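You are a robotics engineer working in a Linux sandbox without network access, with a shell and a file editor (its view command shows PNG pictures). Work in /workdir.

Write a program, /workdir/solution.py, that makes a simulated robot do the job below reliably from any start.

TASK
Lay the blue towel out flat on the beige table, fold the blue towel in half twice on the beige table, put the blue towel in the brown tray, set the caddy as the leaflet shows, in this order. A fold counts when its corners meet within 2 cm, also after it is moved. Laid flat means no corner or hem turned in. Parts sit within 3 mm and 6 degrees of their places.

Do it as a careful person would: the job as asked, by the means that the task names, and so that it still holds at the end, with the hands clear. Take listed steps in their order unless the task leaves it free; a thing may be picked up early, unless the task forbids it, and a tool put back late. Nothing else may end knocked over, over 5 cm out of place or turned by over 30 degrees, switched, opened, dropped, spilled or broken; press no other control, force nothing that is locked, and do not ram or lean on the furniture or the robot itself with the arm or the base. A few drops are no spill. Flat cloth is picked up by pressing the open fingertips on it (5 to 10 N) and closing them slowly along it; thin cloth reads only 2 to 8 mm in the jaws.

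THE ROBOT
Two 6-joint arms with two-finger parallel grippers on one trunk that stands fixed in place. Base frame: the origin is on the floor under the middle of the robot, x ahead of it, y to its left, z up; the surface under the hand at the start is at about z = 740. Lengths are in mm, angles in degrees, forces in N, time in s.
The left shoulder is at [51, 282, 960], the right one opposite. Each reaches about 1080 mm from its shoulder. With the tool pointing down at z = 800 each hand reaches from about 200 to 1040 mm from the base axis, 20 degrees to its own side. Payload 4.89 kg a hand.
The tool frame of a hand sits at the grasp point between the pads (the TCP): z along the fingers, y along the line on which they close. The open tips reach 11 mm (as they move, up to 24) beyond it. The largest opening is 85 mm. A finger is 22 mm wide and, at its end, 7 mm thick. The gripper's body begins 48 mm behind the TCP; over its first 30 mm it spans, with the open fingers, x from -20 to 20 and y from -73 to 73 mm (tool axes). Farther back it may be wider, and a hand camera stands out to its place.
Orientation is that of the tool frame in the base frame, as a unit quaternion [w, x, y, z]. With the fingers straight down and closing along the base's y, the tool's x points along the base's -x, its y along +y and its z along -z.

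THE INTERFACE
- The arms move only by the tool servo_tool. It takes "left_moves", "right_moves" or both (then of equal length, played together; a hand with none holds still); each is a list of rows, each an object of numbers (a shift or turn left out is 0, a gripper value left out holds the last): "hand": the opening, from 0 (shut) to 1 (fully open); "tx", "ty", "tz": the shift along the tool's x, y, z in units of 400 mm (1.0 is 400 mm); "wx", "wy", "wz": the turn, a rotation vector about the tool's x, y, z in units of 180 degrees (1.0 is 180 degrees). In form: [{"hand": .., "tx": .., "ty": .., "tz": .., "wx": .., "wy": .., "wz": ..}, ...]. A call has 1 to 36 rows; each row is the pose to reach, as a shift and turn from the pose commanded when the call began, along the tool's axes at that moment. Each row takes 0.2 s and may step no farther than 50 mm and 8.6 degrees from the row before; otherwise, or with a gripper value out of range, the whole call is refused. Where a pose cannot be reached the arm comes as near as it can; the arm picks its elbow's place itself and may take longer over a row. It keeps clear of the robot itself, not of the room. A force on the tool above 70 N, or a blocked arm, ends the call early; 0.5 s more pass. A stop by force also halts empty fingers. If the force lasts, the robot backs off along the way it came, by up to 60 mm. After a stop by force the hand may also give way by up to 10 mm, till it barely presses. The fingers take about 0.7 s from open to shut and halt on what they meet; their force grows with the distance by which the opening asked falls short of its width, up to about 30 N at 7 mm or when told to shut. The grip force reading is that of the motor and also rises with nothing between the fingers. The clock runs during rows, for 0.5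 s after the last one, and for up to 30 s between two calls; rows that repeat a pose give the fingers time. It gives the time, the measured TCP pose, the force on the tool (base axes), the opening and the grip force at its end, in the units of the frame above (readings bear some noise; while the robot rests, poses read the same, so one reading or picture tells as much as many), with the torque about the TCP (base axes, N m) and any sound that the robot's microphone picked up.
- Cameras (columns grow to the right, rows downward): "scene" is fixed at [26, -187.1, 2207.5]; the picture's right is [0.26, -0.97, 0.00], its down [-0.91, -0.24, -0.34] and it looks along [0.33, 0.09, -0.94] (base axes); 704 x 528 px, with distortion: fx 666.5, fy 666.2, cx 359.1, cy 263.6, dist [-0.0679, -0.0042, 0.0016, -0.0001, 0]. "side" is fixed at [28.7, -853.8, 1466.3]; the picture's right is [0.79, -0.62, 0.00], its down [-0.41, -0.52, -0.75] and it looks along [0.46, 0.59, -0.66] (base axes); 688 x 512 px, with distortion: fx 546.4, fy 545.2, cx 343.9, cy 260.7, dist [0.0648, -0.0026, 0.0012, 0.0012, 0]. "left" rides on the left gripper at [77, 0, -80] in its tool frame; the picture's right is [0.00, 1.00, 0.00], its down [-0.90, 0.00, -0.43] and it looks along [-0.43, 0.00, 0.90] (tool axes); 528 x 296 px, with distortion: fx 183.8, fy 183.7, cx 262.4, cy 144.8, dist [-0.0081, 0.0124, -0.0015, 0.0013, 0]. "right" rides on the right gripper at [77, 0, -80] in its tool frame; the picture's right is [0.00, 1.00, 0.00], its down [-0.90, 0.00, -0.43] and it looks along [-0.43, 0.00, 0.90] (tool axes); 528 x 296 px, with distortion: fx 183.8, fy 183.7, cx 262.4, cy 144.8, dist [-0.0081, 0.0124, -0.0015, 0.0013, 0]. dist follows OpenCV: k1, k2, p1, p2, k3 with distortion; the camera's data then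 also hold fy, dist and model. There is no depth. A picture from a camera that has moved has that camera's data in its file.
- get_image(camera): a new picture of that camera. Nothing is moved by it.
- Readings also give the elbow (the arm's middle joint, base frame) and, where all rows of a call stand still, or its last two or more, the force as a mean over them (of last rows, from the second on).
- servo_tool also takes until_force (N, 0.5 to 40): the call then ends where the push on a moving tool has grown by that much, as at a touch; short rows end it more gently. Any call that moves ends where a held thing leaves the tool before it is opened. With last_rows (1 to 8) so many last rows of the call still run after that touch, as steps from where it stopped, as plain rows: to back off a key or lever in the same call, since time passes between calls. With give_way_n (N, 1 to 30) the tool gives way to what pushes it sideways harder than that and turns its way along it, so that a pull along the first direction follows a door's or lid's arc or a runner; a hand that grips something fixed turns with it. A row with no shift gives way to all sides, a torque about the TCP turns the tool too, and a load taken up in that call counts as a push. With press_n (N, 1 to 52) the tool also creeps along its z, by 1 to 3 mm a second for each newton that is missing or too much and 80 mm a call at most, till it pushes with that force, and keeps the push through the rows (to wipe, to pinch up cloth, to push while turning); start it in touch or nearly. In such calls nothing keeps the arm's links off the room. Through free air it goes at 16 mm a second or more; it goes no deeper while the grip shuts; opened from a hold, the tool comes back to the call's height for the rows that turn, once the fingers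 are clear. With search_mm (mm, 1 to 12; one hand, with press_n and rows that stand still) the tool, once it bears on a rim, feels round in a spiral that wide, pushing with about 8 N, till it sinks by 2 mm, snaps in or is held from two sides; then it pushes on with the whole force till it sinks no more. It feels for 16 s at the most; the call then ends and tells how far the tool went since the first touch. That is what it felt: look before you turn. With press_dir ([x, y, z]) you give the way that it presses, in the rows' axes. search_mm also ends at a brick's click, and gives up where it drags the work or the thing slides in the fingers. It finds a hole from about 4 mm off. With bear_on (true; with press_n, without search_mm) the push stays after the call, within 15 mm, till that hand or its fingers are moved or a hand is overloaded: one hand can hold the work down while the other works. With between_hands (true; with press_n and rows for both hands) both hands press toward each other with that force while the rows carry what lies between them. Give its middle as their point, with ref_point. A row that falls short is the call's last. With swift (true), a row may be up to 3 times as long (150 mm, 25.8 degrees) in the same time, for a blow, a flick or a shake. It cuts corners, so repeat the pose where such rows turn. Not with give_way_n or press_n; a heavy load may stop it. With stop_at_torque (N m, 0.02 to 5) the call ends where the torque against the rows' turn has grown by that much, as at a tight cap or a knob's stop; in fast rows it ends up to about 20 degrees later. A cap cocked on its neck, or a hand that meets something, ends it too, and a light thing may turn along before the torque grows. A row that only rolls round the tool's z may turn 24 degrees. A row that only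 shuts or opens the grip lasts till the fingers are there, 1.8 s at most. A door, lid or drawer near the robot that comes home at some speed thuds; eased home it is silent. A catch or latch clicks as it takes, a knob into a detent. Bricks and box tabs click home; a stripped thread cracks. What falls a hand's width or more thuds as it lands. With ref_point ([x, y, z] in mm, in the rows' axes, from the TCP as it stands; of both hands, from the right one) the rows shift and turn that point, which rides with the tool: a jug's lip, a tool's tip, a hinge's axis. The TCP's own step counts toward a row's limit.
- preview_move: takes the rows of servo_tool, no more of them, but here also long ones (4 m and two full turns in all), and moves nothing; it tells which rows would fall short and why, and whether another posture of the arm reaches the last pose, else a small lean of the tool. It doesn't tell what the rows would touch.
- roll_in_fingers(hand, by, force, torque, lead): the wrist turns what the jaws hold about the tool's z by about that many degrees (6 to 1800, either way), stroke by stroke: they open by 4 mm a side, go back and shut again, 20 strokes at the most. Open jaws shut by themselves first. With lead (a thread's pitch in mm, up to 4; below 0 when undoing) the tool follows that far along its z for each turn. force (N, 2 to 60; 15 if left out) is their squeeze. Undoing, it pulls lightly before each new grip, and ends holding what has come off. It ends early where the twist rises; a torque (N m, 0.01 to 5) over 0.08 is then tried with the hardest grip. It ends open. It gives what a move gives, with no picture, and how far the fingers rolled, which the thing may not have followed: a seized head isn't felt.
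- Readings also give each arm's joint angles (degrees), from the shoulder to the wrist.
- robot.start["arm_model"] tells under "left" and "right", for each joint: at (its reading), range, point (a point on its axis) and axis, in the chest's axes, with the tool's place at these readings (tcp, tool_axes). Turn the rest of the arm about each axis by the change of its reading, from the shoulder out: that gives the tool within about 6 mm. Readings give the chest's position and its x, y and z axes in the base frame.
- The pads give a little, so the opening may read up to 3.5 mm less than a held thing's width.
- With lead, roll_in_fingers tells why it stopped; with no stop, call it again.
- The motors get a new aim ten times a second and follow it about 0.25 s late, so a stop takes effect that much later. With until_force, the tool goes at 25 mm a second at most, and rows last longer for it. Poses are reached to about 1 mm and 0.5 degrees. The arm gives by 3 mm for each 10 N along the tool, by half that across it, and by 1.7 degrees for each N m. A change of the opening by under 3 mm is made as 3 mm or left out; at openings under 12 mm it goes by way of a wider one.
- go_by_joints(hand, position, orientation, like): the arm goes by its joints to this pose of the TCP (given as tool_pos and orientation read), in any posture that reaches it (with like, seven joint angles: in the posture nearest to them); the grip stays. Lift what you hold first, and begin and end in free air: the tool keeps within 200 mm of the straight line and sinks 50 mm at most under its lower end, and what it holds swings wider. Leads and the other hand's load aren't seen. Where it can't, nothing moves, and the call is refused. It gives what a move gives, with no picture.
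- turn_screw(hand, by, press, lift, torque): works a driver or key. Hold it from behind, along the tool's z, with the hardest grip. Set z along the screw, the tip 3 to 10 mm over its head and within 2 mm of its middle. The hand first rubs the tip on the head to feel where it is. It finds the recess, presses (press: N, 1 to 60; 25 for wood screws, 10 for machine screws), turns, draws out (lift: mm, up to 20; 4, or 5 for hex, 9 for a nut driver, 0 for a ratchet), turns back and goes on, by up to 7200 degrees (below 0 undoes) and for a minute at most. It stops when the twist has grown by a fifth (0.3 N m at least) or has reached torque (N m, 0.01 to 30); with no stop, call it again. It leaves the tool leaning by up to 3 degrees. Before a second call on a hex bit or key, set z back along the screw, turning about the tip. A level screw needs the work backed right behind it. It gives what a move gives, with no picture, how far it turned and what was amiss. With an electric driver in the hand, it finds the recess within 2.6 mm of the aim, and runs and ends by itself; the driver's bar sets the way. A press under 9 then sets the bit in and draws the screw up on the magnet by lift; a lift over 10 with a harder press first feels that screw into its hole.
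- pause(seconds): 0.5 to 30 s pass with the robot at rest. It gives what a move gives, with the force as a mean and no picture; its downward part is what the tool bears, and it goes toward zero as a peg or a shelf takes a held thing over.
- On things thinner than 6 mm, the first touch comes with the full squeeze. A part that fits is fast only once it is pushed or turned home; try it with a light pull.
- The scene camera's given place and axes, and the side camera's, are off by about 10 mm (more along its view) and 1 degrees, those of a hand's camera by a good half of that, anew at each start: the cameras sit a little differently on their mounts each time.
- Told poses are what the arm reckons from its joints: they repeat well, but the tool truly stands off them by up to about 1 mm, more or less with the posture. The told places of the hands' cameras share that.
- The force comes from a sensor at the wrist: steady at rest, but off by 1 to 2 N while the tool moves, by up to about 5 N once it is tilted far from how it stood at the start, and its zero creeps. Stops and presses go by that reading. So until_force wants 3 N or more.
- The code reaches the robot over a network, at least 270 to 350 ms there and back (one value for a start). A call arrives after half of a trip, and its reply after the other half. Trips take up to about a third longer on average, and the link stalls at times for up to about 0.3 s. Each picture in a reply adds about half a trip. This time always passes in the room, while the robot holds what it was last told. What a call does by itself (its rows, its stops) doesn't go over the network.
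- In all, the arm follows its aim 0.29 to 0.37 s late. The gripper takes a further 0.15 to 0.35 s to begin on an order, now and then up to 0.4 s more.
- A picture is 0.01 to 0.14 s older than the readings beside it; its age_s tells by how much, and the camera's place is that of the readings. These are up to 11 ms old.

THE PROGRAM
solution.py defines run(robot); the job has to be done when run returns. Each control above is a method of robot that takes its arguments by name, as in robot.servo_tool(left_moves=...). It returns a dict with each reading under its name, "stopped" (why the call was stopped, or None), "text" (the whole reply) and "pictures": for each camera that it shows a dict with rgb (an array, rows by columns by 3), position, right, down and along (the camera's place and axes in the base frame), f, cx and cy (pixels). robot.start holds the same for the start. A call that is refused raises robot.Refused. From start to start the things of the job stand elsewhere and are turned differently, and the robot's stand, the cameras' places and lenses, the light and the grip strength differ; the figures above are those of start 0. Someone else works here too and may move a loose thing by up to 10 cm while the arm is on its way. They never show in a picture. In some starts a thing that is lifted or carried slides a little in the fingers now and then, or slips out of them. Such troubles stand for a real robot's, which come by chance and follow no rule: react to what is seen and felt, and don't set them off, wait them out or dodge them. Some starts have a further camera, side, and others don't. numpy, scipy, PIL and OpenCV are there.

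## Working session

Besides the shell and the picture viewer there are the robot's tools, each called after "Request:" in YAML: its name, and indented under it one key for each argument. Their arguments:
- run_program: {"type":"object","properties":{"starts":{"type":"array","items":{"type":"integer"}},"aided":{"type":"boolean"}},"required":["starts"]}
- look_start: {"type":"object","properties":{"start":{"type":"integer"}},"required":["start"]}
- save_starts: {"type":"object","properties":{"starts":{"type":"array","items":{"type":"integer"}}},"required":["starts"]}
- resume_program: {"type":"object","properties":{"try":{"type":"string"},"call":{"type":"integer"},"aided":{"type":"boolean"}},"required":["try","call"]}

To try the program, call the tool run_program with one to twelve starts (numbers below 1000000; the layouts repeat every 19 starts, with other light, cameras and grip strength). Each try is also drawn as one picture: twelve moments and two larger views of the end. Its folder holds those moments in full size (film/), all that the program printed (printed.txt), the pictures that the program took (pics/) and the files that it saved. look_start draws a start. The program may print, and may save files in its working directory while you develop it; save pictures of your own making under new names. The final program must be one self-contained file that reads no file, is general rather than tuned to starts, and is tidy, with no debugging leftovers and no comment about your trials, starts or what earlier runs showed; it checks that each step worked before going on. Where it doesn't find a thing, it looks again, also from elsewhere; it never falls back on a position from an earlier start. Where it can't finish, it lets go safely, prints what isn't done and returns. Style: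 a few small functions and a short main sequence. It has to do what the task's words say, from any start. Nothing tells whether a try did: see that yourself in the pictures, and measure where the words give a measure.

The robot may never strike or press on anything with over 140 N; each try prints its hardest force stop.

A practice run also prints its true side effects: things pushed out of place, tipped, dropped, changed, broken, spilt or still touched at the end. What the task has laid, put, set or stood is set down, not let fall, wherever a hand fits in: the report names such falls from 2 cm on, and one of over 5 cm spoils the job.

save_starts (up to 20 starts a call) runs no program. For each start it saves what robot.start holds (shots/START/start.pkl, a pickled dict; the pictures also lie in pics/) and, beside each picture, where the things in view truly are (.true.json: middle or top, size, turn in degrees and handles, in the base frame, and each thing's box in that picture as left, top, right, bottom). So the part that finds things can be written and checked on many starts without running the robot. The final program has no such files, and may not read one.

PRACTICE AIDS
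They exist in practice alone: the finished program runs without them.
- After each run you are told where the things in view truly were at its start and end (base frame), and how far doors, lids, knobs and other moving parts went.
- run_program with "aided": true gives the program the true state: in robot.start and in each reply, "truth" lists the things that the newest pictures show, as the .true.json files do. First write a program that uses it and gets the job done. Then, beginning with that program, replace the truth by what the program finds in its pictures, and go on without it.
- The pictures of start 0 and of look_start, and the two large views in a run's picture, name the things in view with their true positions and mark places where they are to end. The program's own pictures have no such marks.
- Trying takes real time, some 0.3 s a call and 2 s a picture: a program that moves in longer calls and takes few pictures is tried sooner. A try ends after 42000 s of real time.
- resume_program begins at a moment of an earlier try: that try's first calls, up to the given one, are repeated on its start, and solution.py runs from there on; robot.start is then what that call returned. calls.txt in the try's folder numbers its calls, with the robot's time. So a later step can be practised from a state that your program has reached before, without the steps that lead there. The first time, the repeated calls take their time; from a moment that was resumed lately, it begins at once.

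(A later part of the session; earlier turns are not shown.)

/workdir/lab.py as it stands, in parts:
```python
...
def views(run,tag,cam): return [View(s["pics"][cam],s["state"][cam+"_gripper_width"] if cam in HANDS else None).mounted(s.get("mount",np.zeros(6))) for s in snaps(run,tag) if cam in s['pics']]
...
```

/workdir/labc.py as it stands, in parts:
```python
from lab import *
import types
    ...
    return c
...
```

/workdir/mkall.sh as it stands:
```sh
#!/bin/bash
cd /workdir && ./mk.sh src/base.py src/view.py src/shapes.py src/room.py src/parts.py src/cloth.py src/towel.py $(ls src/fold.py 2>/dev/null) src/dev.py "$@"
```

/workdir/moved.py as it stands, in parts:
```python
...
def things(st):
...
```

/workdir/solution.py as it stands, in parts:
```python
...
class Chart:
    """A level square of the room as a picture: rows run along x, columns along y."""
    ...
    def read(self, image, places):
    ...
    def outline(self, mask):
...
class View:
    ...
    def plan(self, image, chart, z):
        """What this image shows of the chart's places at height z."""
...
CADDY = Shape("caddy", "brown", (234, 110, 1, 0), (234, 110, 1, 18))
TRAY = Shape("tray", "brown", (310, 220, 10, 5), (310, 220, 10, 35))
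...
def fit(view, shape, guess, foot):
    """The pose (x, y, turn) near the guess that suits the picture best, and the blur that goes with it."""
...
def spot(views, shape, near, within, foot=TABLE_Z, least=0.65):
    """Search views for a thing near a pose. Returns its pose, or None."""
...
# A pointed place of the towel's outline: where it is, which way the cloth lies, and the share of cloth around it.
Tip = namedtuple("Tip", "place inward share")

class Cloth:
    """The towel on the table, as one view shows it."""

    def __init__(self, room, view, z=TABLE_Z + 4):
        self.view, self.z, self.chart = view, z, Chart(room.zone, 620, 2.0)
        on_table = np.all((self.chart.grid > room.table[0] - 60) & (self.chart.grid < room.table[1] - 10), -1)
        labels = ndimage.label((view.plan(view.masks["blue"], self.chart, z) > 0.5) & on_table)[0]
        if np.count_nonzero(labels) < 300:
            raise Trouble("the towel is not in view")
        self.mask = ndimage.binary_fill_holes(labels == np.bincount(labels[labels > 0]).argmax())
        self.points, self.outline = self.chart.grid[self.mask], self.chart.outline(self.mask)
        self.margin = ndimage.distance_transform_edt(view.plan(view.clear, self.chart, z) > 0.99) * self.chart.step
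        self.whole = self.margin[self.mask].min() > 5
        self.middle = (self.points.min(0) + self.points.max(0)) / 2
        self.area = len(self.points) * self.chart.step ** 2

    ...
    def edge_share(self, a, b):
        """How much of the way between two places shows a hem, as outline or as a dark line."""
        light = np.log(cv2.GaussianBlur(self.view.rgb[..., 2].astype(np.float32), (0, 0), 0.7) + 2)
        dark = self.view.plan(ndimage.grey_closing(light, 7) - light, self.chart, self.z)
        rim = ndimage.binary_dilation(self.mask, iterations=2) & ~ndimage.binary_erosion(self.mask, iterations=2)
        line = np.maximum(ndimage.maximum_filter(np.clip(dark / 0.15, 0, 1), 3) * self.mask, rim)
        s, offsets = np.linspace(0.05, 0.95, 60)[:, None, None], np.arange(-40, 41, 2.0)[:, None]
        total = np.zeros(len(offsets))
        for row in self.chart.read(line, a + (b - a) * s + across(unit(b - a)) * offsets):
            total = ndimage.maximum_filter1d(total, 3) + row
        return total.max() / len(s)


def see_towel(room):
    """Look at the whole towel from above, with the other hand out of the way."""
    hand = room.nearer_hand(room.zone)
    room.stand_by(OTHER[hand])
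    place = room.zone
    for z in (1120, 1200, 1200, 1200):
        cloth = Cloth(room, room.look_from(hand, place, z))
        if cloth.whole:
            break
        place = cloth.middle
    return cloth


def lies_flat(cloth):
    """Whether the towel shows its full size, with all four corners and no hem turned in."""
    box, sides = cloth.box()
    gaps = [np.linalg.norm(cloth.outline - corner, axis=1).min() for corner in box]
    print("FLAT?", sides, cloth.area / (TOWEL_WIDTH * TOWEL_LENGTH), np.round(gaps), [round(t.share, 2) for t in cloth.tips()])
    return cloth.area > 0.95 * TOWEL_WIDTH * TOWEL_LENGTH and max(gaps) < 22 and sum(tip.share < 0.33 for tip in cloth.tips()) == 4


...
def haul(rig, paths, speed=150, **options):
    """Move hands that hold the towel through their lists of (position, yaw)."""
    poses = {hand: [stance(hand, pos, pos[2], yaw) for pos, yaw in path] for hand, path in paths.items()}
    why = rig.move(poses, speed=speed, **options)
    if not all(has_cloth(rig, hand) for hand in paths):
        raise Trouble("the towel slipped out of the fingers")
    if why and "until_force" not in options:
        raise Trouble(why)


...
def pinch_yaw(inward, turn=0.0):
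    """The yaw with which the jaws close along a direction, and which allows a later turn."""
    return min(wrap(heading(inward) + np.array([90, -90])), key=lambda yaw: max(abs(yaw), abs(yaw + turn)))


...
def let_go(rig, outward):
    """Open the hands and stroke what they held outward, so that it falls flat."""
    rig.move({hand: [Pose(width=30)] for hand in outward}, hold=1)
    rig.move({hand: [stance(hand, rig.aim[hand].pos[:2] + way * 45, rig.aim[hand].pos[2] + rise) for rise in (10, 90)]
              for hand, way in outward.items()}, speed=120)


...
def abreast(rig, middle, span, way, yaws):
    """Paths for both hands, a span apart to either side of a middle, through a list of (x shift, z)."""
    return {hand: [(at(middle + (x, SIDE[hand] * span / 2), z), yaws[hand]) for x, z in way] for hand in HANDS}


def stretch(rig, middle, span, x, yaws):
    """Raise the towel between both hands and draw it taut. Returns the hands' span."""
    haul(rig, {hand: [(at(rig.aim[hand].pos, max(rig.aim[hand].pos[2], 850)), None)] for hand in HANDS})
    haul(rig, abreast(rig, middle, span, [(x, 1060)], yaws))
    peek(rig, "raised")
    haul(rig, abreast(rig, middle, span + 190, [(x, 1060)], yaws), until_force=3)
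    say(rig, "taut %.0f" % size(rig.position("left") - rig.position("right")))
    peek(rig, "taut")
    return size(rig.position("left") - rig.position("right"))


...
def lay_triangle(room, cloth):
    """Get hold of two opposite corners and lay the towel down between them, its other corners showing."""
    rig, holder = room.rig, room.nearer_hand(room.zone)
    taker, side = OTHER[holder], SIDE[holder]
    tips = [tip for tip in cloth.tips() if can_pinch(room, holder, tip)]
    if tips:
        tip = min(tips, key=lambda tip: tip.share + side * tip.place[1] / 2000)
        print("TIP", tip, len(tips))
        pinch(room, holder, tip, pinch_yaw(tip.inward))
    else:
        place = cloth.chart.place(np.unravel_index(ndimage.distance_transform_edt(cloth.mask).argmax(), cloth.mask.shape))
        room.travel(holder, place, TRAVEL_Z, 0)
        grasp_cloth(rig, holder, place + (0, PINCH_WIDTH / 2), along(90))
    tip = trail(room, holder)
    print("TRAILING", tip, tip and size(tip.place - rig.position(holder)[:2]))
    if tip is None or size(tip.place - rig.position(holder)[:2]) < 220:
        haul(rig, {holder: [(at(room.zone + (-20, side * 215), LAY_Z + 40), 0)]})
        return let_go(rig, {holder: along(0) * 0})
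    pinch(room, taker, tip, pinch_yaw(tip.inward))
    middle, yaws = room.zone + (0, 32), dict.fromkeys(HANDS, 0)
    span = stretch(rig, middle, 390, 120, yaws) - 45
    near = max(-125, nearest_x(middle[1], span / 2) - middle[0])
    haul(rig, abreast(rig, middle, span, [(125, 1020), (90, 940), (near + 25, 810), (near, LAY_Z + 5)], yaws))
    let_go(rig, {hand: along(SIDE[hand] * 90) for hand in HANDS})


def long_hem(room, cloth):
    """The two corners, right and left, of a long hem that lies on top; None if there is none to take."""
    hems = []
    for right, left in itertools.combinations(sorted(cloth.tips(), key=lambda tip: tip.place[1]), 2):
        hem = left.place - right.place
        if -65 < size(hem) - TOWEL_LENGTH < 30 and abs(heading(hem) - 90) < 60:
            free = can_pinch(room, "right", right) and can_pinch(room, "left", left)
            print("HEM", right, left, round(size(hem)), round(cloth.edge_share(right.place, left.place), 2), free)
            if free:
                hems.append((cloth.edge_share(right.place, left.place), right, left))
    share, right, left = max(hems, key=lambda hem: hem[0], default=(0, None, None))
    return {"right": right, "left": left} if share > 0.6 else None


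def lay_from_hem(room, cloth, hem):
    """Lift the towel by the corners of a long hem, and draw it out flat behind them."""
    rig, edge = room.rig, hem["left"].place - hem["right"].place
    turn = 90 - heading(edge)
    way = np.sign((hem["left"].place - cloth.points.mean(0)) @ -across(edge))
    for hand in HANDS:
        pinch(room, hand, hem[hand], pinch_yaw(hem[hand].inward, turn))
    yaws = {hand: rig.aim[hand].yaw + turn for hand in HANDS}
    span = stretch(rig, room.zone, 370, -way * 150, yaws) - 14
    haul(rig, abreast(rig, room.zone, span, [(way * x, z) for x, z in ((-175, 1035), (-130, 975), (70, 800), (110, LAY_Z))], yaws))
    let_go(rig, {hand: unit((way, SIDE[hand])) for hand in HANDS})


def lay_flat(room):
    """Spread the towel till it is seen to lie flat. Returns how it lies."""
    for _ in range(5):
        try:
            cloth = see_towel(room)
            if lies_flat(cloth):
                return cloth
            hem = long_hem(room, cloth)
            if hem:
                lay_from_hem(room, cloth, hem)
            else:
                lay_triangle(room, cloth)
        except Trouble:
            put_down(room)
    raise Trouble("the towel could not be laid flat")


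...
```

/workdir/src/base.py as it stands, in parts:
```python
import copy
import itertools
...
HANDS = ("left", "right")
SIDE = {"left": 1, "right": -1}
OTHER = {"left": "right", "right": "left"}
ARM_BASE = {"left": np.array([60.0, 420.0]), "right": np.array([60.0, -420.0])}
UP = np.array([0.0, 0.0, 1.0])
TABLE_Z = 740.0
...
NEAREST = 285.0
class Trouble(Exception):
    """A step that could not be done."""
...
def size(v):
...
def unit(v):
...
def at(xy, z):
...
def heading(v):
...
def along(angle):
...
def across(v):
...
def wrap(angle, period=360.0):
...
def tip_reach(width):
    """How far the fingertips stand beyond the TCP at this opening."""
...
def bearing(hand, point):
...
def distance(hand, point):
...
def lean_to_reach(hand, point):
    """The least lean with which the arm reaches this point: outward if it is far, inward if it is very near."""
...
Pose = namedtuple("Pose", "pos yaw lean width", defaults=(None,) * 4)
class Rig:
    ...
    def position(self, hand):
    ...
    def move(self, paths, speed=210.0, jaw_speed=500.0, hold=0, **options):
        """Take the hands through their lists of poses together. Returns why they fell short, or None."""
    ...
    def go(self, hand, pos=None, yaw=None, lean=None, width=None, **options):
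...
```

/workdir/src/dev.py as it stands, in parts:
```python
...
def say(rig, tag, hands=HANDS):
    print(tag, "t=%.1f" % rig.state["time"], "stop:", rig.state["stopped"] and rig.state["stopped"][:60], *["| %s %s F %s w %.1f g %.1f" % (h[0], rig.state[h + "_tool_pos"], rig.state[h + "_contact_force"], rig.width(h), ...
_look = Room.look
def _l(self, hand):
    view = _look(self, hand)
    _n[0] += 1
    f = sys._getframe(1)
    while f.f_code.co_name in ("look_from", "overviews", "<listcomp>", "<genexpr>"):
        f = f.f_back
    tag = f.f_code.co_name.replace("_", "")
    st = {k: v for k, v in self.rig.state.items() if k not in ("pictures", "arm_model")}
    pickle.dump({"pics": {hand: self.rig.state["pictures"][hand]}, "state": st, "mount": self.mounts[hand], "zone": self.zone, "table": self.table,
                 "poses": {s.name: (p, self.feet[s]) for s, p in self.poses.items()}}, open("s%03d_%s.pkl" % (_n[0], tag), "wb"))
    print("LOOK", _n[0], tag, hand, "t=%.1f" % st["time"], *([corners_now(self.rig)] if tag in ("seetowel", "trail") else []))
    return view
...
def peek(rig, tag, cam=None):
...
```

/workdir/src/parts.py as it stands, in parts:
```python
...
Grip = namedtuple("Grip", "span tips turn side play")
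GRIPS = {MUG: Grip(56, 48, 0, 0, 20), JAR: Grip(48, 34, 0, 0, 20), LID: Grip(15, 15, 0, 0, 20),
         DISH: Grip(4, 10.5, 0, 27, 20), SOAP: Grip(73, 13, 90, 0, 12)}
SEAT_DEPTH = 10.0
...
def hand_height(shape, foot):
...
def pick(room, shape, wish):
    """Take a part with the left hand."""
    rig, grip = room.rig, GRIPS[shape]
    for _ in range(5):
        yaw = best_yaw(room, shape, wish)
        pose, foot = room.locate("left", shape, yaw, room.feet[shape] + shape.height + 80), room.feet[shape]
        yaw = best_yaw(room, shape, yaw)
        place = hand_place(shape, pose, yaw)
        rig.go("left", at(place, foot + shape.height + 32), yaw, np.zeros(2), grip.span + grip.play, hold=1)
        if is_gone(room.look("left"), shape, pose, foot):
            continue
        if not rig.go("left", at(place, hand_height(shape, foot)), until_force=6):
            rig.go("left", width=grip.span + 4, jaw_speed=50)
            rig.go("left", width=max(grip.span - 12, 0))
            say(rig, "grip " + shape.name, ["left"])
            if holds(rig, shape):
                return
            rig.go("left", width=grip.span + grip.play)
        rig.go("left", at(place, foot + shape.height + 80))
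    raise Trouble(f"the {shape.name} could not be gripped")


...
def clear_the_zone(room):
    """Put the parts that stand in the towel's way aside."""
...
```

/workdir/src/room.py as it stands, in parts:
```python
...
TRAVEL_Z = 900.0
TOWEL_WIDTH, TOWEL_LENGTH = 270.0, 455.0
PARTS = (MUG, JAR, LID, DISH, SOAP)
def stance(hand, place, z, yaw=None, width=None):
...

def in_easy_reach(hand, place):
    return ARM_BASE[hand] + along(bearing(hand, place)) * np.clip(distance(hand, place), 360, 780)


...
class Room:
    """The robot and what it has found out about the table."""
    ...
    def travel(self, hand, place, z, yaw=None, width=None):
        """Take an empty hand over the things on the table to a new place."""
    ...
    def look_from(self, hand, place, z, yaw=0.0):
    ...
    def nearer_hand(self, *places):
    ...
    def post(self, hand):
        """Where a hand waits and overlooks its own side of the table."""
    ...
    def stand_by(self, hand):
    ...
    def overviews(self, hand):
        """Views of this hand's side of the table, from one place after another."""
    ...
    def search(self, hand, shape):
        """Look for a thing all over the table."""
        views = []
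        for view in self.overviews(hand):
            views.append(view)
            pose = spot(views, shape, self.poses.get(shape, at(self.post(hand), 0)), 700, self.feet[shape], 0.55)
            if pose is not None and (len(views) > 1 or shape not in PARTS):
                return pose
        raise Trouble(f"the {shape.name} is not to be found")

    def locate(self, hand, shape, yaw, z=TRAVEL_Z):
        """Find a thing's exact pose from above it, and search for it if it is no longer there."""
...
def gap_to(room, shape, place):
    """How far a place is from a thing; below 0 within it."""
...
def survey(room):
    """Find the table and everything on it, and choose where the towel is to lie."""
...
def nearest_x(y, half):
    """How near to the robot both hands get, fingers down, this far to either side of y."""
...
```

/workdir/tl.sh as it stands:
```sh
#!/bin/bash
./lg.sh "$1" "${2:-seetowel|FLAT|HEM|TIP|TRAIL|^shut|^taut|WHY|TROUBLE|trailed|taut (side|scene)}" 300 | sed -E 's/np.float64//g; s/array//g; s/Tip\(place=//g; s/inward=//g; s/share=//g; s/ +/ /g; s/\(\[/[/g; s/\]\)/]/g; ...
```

View /workdir/v/a.png

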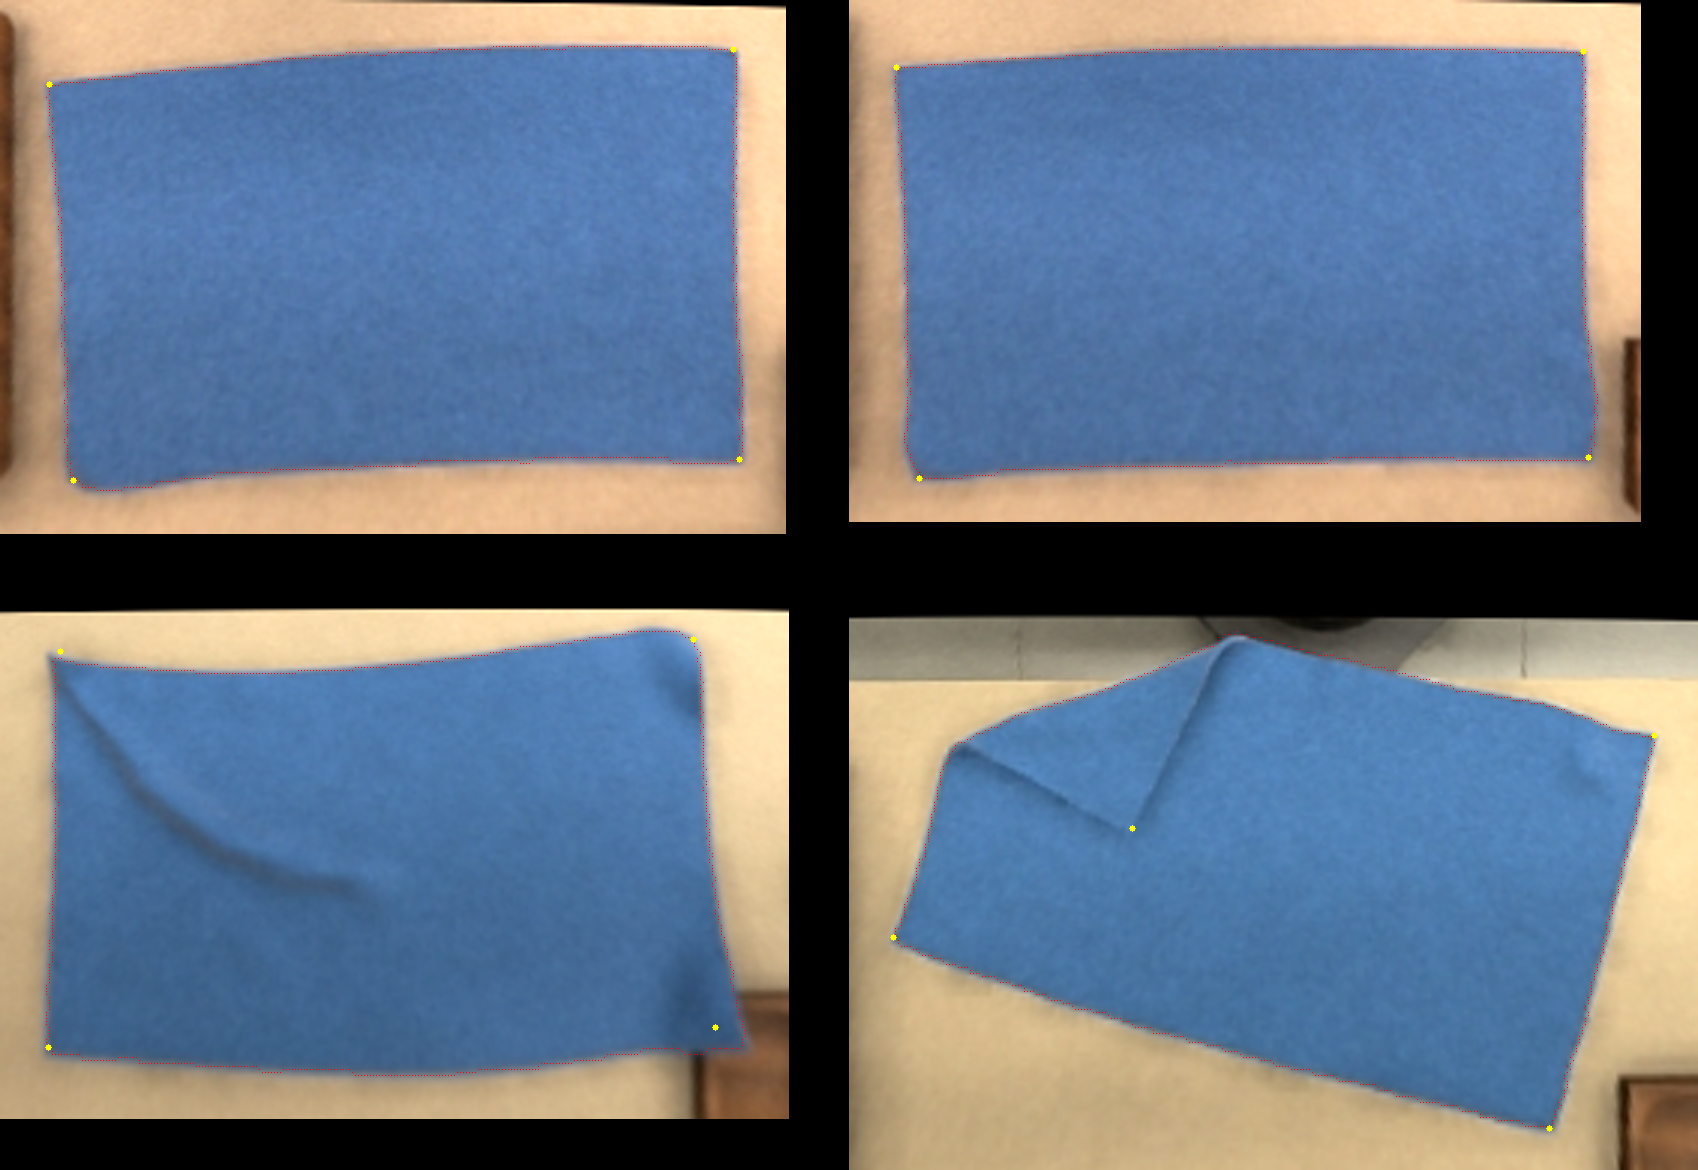

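```bash
cd /workdir && python3 - <<'E'
s=open('src/room.py').read()
s=s.replace('''        for view in self.overviews(hand):
            views.append(view)
            pose = spot(views, shape, self.poses.get(shape, at(self.post(hand), 0)), 700, self.feet[shape], 0.55)
            if pose is not None and (len(views) > 1 or shape not in PARTS):
                return pose
''','''        for view in self.overviews(hand):
            views.append(view)
            least = 0.85 if shape in PARTS and len(views) < 4 else 0.55
            pose = spot(views, shape, self.poses.get(shape, at(self.post(hand), 0)), 700, self.feet[shape], least)
            if pose is not None:
                return pose
''')
s=s.replace('''def in_easy_reach(hand, place):
    return ARM_BASE[hand] + along(bearing(hand, place)) * np.clip(distance(hand, place), 360, 780)
''','''def in_reach(hand, place, least=360, most=780):
    return ARM_BASE[hand] + along(bearing(hand, place)) * np.clip(distance(hand, place), least, most)
''').replace('in_easy_reach','in_reach')
open('src/room.py','w').write(s)
s=open('src/parts.py').read()
s=s.replace("DISH: Grip(4, 10.5, 0, 27, 20)","DISH: Grip(4, 13, 0, 27, 20)")
s=s.replace('''            rig.go("left", width=grip.span + grip.play)
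        rig.go("left", at(place, foot + shape.height + 80))''','''            rig.go("left", width=grip.span + grip.play)
        say(rig, "nogrip %.1f" % hand_height(shape, foot), ["left"])
        rig.go("left", at(place, foot + shape.height + 80))''')
open('src/parts.py','w').write(s)
E
cat > src/cloth.py <<'E'


# ---------------------------------------------------------------- seeing the towel

# A pointed place of the towel's outline: where it is, which way the cloth lies, and the share of cloth around it.
Tip = namedtuple("Tip", "place inward share")


class Cloth:
    """The towel on the table, as one view shows it."""

    def __init__(self, room, view, z=TABLE_Z + 4):
        self.view, self.z, self.chart = view, z, Chart(room.zone, 620, 2.0)
        on_table = np.all((self.chart.grid > room.table[0] - 60) & (self.chart.grid < room.table[1] - 10), -1)
        labels = ndimage.label((view.plan(view.masks["blue"], self.chart, z) > 0.5) & on_table)[0]
        if np.count_nonzero(labels) < 300:
            raise Trouble("the towel is not in view")
        self.mask = ndimage.binary_fill_holes(labels == np.bincount(labels[labels > 0]).argmax())
        self.points, self.outline = self.chart.grid[self.mask], self.chart.outline(self.mask)
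        self.margin = ndimage.distance_transform_edt(view.plan(view.clear, self.chart, z) > 0.99) * self.chart.step
        self.whole = self.margin[self.mask].min() > 5
        self.middle = (self.points.min(0) + self.points.max(0)) / 2
        self.spread = len(self.points) * self.chart.step ** 2 / (TOWEL_WIDTH * TOWEL_LENGTH)

    def tips(self, bluntest=0.38):
        disc = cv2.getStructuringElement(cv2.MORPH_ELLIPSE, (27, 27))
        shares = self.chart.read(cv2.filter2D(self.mask.astype(float), -1, disc / disc.sum()), self.outline)
        shares += np.arange(len(shares)) * 1e-9
        pointed = (shares == ndimage.minimum_filter1d(shares, 41, mode="wrap")) & (shares < bluntest)
        pointed &= self.chart.read(self.margin, self.outline) > 20
        return [Tip(place, unit(self.points[np.linalg.norm(self.points - place, axis=1) < 50].mean(0) - place), share)
                for place, share in zip(self.outline[pointed], shares[pointed])]

    def tip_near(self, place, within):
        tips = [tip for tip in self.tips(0.41) if size(tip.place - place) < within]
        if not tips:
            raise Trouble("the towel shows no corner where one should be")
        return min(tips, key=lambda tip: size(tip.place - place))

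    def box(self):
        """The corners of the least rectangle round the towel (near and far, each right and left) and its sides."""
        box = cv2.minAreaRect(self.outline.astype(np.float32))
        corners = cv2.boxPoints(box)
        right, left = (pair[pair[:, 0].argsort()] for pair in corners[corners[:, 1].argsort()].reshape(2, 2, 2))
        return np.stack([right, left], 1), np.sort(box[1]) + self.chart.step

    def corners(self):
        """The towel's own corners, in the order of its box's."""
        return np.array([[self.tip_near(corner, 32).place for corner in pair] for pair in self.box()[0]])

    def edge_share(self, a, b):
        """How much of the way between two places shows a hem, as outline or as a dark line."""
        light = np.log(cv2.GaussianBlur(self.view.rgb[..., 2].astype(np.float32), (0, 0), 0.7) + 2)
        dark = self.view.plan(ndimage.grey_closing(light, 7) - light, self.chart, self.z)
        rim = ndimage.binary_dilation(self.mask, iterations=2) & ~ndimage.binary_erosion(self.mask, iterations=2)
        line = np.maximum(ndimage.maximum_filter(np.clip(dark / 0.15, 0, 1), 3) * self.mask, rim)
        s, offsets = np.linspace(0.05, 0.95, 60)[:, None, None], np.arange(-40, 41, 2.0)[:, None]
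        total = np.zeros(len(offsets))
        for row in self.chart.read(line, a + (b - a) * s + across(unit(b - a)) * offsets):
            total = ndimage.maximum_filter1d(total, 3) + row
        return total.max() / len(s)


def see_towel(room, place, z, thickness=4):
    """Look at the whole towel from above, with the other hand out of the way."""
    hand = room.nearer_hand(place)
    room.stand_by(OTHER[hand])
    for height in (z, z + 80, 1200, 1250):
        cloth = Cloth(room, room.look_from(hand, place, height), TABLE_Z + thickness)
        if cloth.whole:
            break
        place = cloth.middle
    return cloth


def lies_flat(cloth):
    """Whether the towel shows its full size, with all four corners and no hem turned in."""
    box, sides = cloth.box()
    gaps = [min((size(tip.place - corner) for tip in cloth.tips(0.40)), default=np.inf) for corner in box.reshape(4, 2)]
    print("FLAT?", sides, "%.3f" % cloth.spread, np.round(gaps), [round(t.share, 2) for t in cloth.tips(0.42)])
    return cloth.spread > 0.97 and max(gaps) < 30
E
cat > src/towel.py <<'E'


# ---------------------------------------------------------------- handling the towel

# How far inside the cloth's edge the inner finger stands, for lifting and for folding, and the outer one outside it.
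LIFT_DEPTH, FOLD_DEPTH, OVERREACH = 42.0, 35.0, 15.0
LAY_Z = TABLE_Z + 34


def has_cloth(rig, hand):
    return 1.5 < rig.width(hand) < 35


def haul(rig, paths, speed=150, **options):
    """Move hands that hold the towel through their lists of (position, yaw)."""
    poses = {hand: [stance(hand, pos, pos[2], yaw) for pos, yaw in path] for hand, path in paths.items()}
    why = rig.move(poses, speed=speed, **options)
    if not all(has_cloth(rig, hand) for hand in paths):
        raise Trouble("the towel slipped out of the fingers")
    if why and "until_force" not in options:
        raise Trouble(why)


def clearance(room, place):
    """How far a place is from the tray's wall, from the other things and from the table's front edge."""
    return min(abs(gap_to(room, TRAY, place) + 4) - 4, place[0] - room.table[0, 0] + 10,
               *(gap_to(room, shape, place) for shape in (CADDY, *PARTS)))


def can_pinch(room, hand, place, inward):
    """Whether the fingers get down on both sides of this place of the towel's edge."""
    fingers = place + np.outer(np.linspace(-OVERREACH - 4, LIFT_DEPTH + 4, 4), inward)
    return min(clearance(room, finger) for finger in fingers) > 13 and NEAREST - 30 < distance(hand, fingers.mean(0)) < 940


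def pinch_yaw(inward, turn=0.0):
    """The yaw with which the jaws close along a direction, and which allows a later turn."""
    return min(wrap(heading(inward) + np.array([90, -90])), key=lambda yaw: max(abs(yaw), abs(yaw + turn)))


def grasp_cloth(rig, hand, edge, inward, depth, tilt=0):
    """Press the open fingertips down astride the cloth's edge, and draw the outer one up to the inner one."""
    width = depth + OVERREACH
    middle, low = edge + inward * (depth - width / 2), TABLE_Z + tip_reach(width)
    lean = lean_to_reach(hand, at(middle, low)) + inward * tilt
    rig.move({hand: [Pose(at(middle, 850), None, lean, width), Pose(at(middle, low + 28))]})
    rig.go(hand, at(middle, low - 10), speed=50, until_force=4)
    say(rig, "touch", [hand])
    shut = rig.aim[hand].pos + at(inward, 0) * (width - 12) / 2
    rig.move({hand: [Pose(shut, width=12), Pose(width=0)]}, speed=20, press_n=7)
    rig.go(hand, rig.position(hand) + UP * 12, speed=60)
    say(rig, "shut", [hand])
    if has_cloth(rig, hand) and rig.state[hand + "_grasp_force"] < 12:
        rig.move({hand: [Pose(width=3.3), Pose(width=0)]})
        say(rig, "again", [hand])
    peek(rig, "shut", hand)
    return has_cloth(rig, hand)


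def pinch(room, hand, corner, inward, turn=0.0, shift=np.zeros(2), depth=LIFT_DEPTH, tilt=0):
    """Look closely at a corner of the towel, and pinch the edge there or this far from it."""
    if not can_pinch(room, hand, corner + shift, inward):
        raise Trouble("there is no room for the fingers at the towel's edge")
    for _ in range(3):
        view = room.look_from(hand, corner + shift / 2, TRAVEL_Z, pinch_yaw(inward, turn))
        edge = Cloth(room, view, TABLE_Z + 4 + tilt).tip_near(corner, 35).place + shift
        if grasp_cloth(room.rig, hand, edge, inward, depth, tilt):
            return
        let_go(room.rig, {hand: -inward / 2})
    raise Trouble("the fingers catch no cloth")


def let_go(rig, strokes):
    """Open the hands and stroke what they held outward, so that it falls flat."""
    rig.move({hand: [Pose(width=max(30, rig.width(hand) + 22))] for hand in strokes}, hold=1)
    rig.move({hand: [stance(hand, rig.aim[hand].pos[:2] + way * 40, rig.aim[hand].pos[2] + rise) for rise in (12, 90)]
              for hand, way in strokes.items()}, speed=120)


def draw(room, hand, way):
    """Hoist the towel in one hand, and draw it along the table toward that hand's side through a list of (y, z)."""
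    here = room.rig.aim[hand].pos
    lane = [(at(in_reach(hand, room.zone + (-45, SIDE[hand] * y), 300, 960), z), 0) for y, z in way]
    haul(room.rig, {hand: [(at(here, max(here[2], 900)), None), *lane]}, speed=180)


def lay_down(room, hand):
    """Lay the towel that hangs from one hand lengthwise on the table."""
    draw(room, hand, ((-100, 1200), (-230, 1280), (-215, 1170), (0, 1075), (140, 950), (205, LAY_Z + 35)))
    let_go(room.rig, {hand: np.zeros(2)})


def put_down(room):
    """After a mishap: bring what the hands still hold back to the table, and take them away."""
    rig = room.rig
    for hand in sorted(HANDS, key=lambda hand: rig.aim[hand].pos[2]):
        if has_cloth(rig, hand) and rig.aim[hand].pos[2] > 850 and not has_cloth(rig, OTHER[hand]):
            room.stand_by(OTHER[hand])
            with contextlib.suppress(Trouble):
                lay_down(room, hand)
        rig.go(hand, width=50, hold=2)
    for hand in HANDS:
        room.stand_by(hand)


def abreast(middle, span, way, yaws):
    """Paths for both hands, a span apart to either side of a middle, through a list of (x shift, z)."""
    return {hand: [(at(middle + (x, SIDE[hand] * span / 2), z), yaws[hand]) for x, z in way] for hand in HANDS}


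def stretch(room, yaws):
    """Raise the towel between both hands and draw it taut. Returns the hands' span."""
    rig = room.rig
    haul(rig, {hand: [(at(rig.aim[hand].pos, max(rig.aim[hand].pos[2], 850)), None)] for hand in HANDS})
    haul(rig, abreast(room.zone, 350, [(0, 1060)], yaws))
    haul(rig, abreast(room.zone, 560, [(0, 1060)], yaws), until_force=3)
    say(rig, "taut %.0f" % size(rig.position("left") - rig.position("right")))
    peek(rig, "taut")
    return size(rig.position("left") - rig.position("right"))


def lay_out(room, yaws, way=1):
    """Lay the towel down from both hands: flat if they hold a long hem, else doubled, with its corners showing."""
    span = stretch(room, yaws)
    if -70 < span - TOWEL_LENGTH < -15:
        path = [(way * x, z) for x, z in ((-170, 1055), (-130, 975), (70, 800), (110, LAY_Z))]
        haul(room.rig, abreast(room.zone, span - 14, path, yaws))
        let_go(room.rig, {hand: unit((way, SIDE[hand] * 0.8)) for hand in HANDS})
    else:
        middle, span = room.zone + (0, 25), min(span - 40, 445)
        near = max(-110, nearest_x(middle[1], span / 2) - middle[0])
        haul(room.rig, abreast(middle, span, [(130, 1040), (100, 950), (near + 25, 810), (near, LAY_Z + 5)], yaws))
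        let_go(room.rig, {hand: along(SIDE[hand] * 90) for hand in HANDS})


def take_any_tip(room, hand, cloth):
    """Pinch the towel at a sharp tip far from the hand's side, or else where it is broadest."""
    tips = [tip for tip in cloth.tips() if can_pinch(room, hand, tip.place, tip.inward)]
    if tips:
        tip = min(tips, key=lambda tip: tip.share + SIDE[hand] * tip.place[1] / 2000)
        print("TIP", tip, len(tips))
        return pinch(room, hand, tip.place, tip.inward)
    depth = ndimage.distance_transform_edt(cloth.mask)[cloth.mask] * cloth.chart.step
    _, place = max(zip(depth[::20], cloth.points[::20]), key=lambda pair: min(pair[0], clearance(room, pair[1]) - 30))
    room.travel(hand, place, TRAVEL_Z, 0)
    if not grasp_cloth(room.rig, hand, place - (0, 14), along(90), LIFT_DEPTH):
        raise Trouble("the fingers catch no cloth")


def lay_from_tip(room, cloth):
    """Trail the towel from one hand and take its hindmost corner with the other. Returns whether both laid it down."""
    holder = room.nearer_hand(room.zone)
    taker, side = OTHER[holder], SIDE[holder]
    take_any_tip(room, holder, cloth)
    draw(room, holder, ((-190, 1150), (-230, 1310), (-215, 1275), (255, 1085)))
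    peek(room.rig, "trailed")
    trailed = Cloth(room, room.look_from(taker, room.zone + (-45, -side * 100), 950))
    tip = min(trailed.tips(), key=lambda tip: side * tip.place[1], default=None)
    print("TRAILING", tip, tip and size(tip.place - room.rig.position(holder)[:2]))
    if tip is None or size(tip.place - room.rig.position(holder)[:2]) < 210:
        room.stand_by(taker)
        lay_down(room, holder)
        return False
    pinch(room, taker, tip.place, tip.inward)
    lay_out(room, dict.fromkeys(HANDS, 0))
    return True


def long_hem(room, cloth):
    """The two corners, right and left, of a long hem that lies on top; None if there is none to take."""
    hems = []
    for right, left in itertools.combinations(sorted(cloth.tips(), key=lambda tip: tip.place[1]), 2):
        hem = left.place - right.place
        if -65 < size(hem) - TOWEL_LENGTH < 25 and abs(heading(hem) - 90) < 60:
            free = can_pinch(room, "right", right.place, right.inward) and can_pinch(room, "left", left.place, left.inward)
            shown = cloth.edge_share(right.place, left.place)
            print("HEM", right, left, round(size(hem)), round(shown, 2), free)
            if free and shown > 0.6:
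                merit = shown - abs(size(hem) - TOWEL_LENGTH) / 300 - right.share - left.share
                hems.append((merit, {"right": right, "left": left}))
    return max(hems, key=lambda hem: hem[0], default=(0, None))[1]


def lay_from_hem(room, cloth, hem):
    """Lift the towel by the corners of a long hem, and draw it out flat behind them."""
    edge = hem["left"].place - hem["right"].place
    turn = 90 - heading(edge)
    for hand in HANDS:
        pinch(room, hand, hem[hand].place, hem[hand].inward, turn)
    way = np.sign((cloth.points.mean(0) - hem["left"].place) @ across(edge))
    lay_out(room, {hand: room.rig.aim[hand].yaw + turn for hand in HANDS}, way)


def lay_flat(room):
    """Spread the towel till it is seen to lie flat and free. Returns its corners."""
    doubled = False
    for _ in range(ATTEMPTS):
        try:
            cloth = see_towel(room, room.zone, 1120)
            if lies_flat(cloth) and min(clearance(room, corner) for corner in cloth.corners().reshape(4, 2)) > 3:
                return cloth.corners()
            hem, doubled = long_hem(room, cloth) if doubled or cloth.spread > 0.75 else None, False
            if hem:
                lay_from_hem(room, cloth, hem)
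            else:
                doubled = lay_from_tip(room, cloth)
        except Trouble:
            put_down(room)
    raise Trouble("the towel could not be laid flat")
ATTEMPTS = 7
E
cat > src/fold.py <<'E'


# ---------------------------------------------------------------- folding the towel

# The way of a hem over the towel: shares of its length and of its height.
SWING = ((0.08, 0.4), (0.25, 0.85), (0.5, 1), (0.75, 0.75), (0.92, 0.3), (1, 0))


def fold(room, grips, peak, rise, tilt=0):
    """Lay corners on others. Each hand's grip is a corner, the one it is to meet, and where to pinch from it."""
    rig, paths, ways = room.rig, {}, {}
    for hand, (corner, goal, shift) in grips.items():
        ways[hand] = unit(goal - corner)
        pinch(room, hand, corner, ways[hand], 0, shift, FOLD_DEPTH, tilt)
        start, end = rig.aim[hand].pos, goal + shift - ways[hand] * (FOLD_DEPTH - 2)
        taut = -unit(shift) * 6 * (len(grips) - 1)
        paths[hand] = [(at(start[:2] + (end - start[:2]) * run + taut, start[2] + rise * run + peak * up), None) for run, up in SWING]
    haul(rig, paths, speed=120, hold=1)
    peek(rig, "over", hand)
    let_go(rig, {hand: way / 2 for hand, way in ways.items()})


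def is_oblong(cloth, width, length):
    """Whether the folded towel has the outline that it has when its corners meet."""
    sides = cloth.box()[1]
    fill = cloth.spread * TOWEL_WIDTH * TOWEL_LENGTH / sides.prod()
    print("OBLONG?", sides, "%.3f" % fill, "want", width, length)
    return np.all(np.abs(sides - (width, length)) < 30) and fill > 0.8


def fold_lengthwise(room, corners):
    """Lay the far hem on the near one with both hands. Returns the strip's corners."""
    near, far = corners
    inward = unit(far[1] - far[0]) * 28
    fold(room, {"left": (far[1], near[1], -inward), "right": (far[0], near[0], inward)}, 65, 8)
    strip = see_towel(room, (3 * near + far).mean(0) / 4, 1030, 7)
    if not is_oblong(strip, TOWEL_WIDTH / 2, TOWEL_LENGTH):
        raise Trouble("the first fold is askew")
    return strip.corners()


def fold_across(room, corners):
    """Lay the strip's left end on its right end. Returns the packet's corners."""
    near, far = corners
    fold(room, {room.nearer_hand(*near): (near[1], near[0], unit(far[1] - near[1]) * 55)}, 120, 14, 5)
    packet = see_towel(room, (3 * corners[:, 0] + corners[:, 1]).mean(0) / 4, 960, 12)
    if not is_oblong(packet, TOWEL_WIDTH / 2, TOWEL_LENGTH / 2):
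        raise Trouble("the second fold is askew")
    return packet.corners()


def put_in_tray(room, corners):
    """Lift the packet by its open end, and lay it lengthwise in the tray."""
    rig, (near, far) = room.rig, corners
    hand, inward = room.nearer_hand(near[0], room.poses[TRAY]), unit(near[1] - near[0])
    tray = room.locate(hand, TRAY, 0, 1020)
    way = along(wrap(tray[2], 180))
    turn = wrap(heading(-way) - heading(inward))
    pinch(room, hand, near[0], inward, turn, unit(far[0] - near[0]) * 58, FOLD_DEPTH, 10)
    here, yaw = rig.aim[hand].pos, rig.aim[hand].yaw + turn
    haul(rig, {hand: [(here + at(inward * run, up), None) for run, up in ((15, 60), (80, 170), (150, 245))]})
    haul(rig, {hand: [(at(tray[:2] - way * 135, 1030), yaw)]}, hold=2)
    peek(rig, "hung", hand)
    peek(rig, "hung")
    haul(rig, {hand: [(at(tray[:2] + way * run, z), None) for run, z in ((-128, 965), (-85, 935), (45, 830), (75, LAY_Z + 18))]}, speed=100)
    peek(rig, "laid", hand)
    let_go(rig, {hand: way / 2})
    packet = see_towel(room, tray[:2], 980, 17)
    room.poses[TRAY] = fit(packet.view, TRAY, tray, TABLE_Z)[:3]
    print("IN TRAY", room.poses[TRAY], max(gap_to(room, TRAY, place) for place in packet.outline))
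    if not is_oblong(packet, TOWEL_WIDTH / 2, TOWEL_LENGTH / 2) or max(gap_to(room, TRAY, place) for place in packet.outline) > -7:
        raise Trouble("the towel doesn't lie neatly in the tray")


def stow_towel(room):
    """Lay the towel flat, fold it twice and put it in the tray; if a step goes wrong, begin again."""
    for _ in range(ROUNDS):
        corners = lay_flat(room)
        try:
            return put_in_tray(room, fold_across(room, fold_lengthwise(room, corners)))
        except Trouble:
            put_down(room)
    raise Trouble("the towel could not be folded and put in the tray")
ROUNDS = 1
E
cat > exp/e9.py <<'E'


def run(robot):
    room = Room(robot)
    survey(room)
    print("SURVEY", room.table, room.zone)
    try:
        clear_the_zone(room)
        stow_towel(room)
    except Trouble:
        pass
E
sed -i 's/^import copy$/import contextlib\nimport copy/' src/base.py
sed -i 's/if tag in ("seetowel", "trail")/if tag in ("seetowel", "layfromtip")/' src/dev.py
sed -i 's/seetowel|FLAT|HEM|TIP|TRAIL|^shut|^taut|WHY|TROUBLE|trailed|taut (side|scene)/seetowel|FLAT|HEM|TIP|TRAIL|^shut|^again|^taut|WHY|TROUBLE|OBLONG|IN TRAY|nogrip|taut (side|scene)/' tl.sh
./mkall.sh exp/e9.py && python3 -m pyflakes solution.py; cat mk.sh
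```

```text
1206 /workdir/solution.py
#!/bin/bash
cat "$@" > /workdir/solution.py && python3 -m py_compile /workdir/solution.py && wc -l /workdir/solution.py
python3.13: No module named pyflakes
```

```bash
cd /workdir && python3 - <<'E'
s=open('src/towel.py').read()
s=s.replace("return 1.5 < rig.width(hand) < 35","return rig.aim[hand].width < 1 and rig.width(hand) > 1.5")
open('src/towel.py','w').write(s)
E
./mkall.sh exp/e9.py
```

```text
1206 /workdir/solution.py
```

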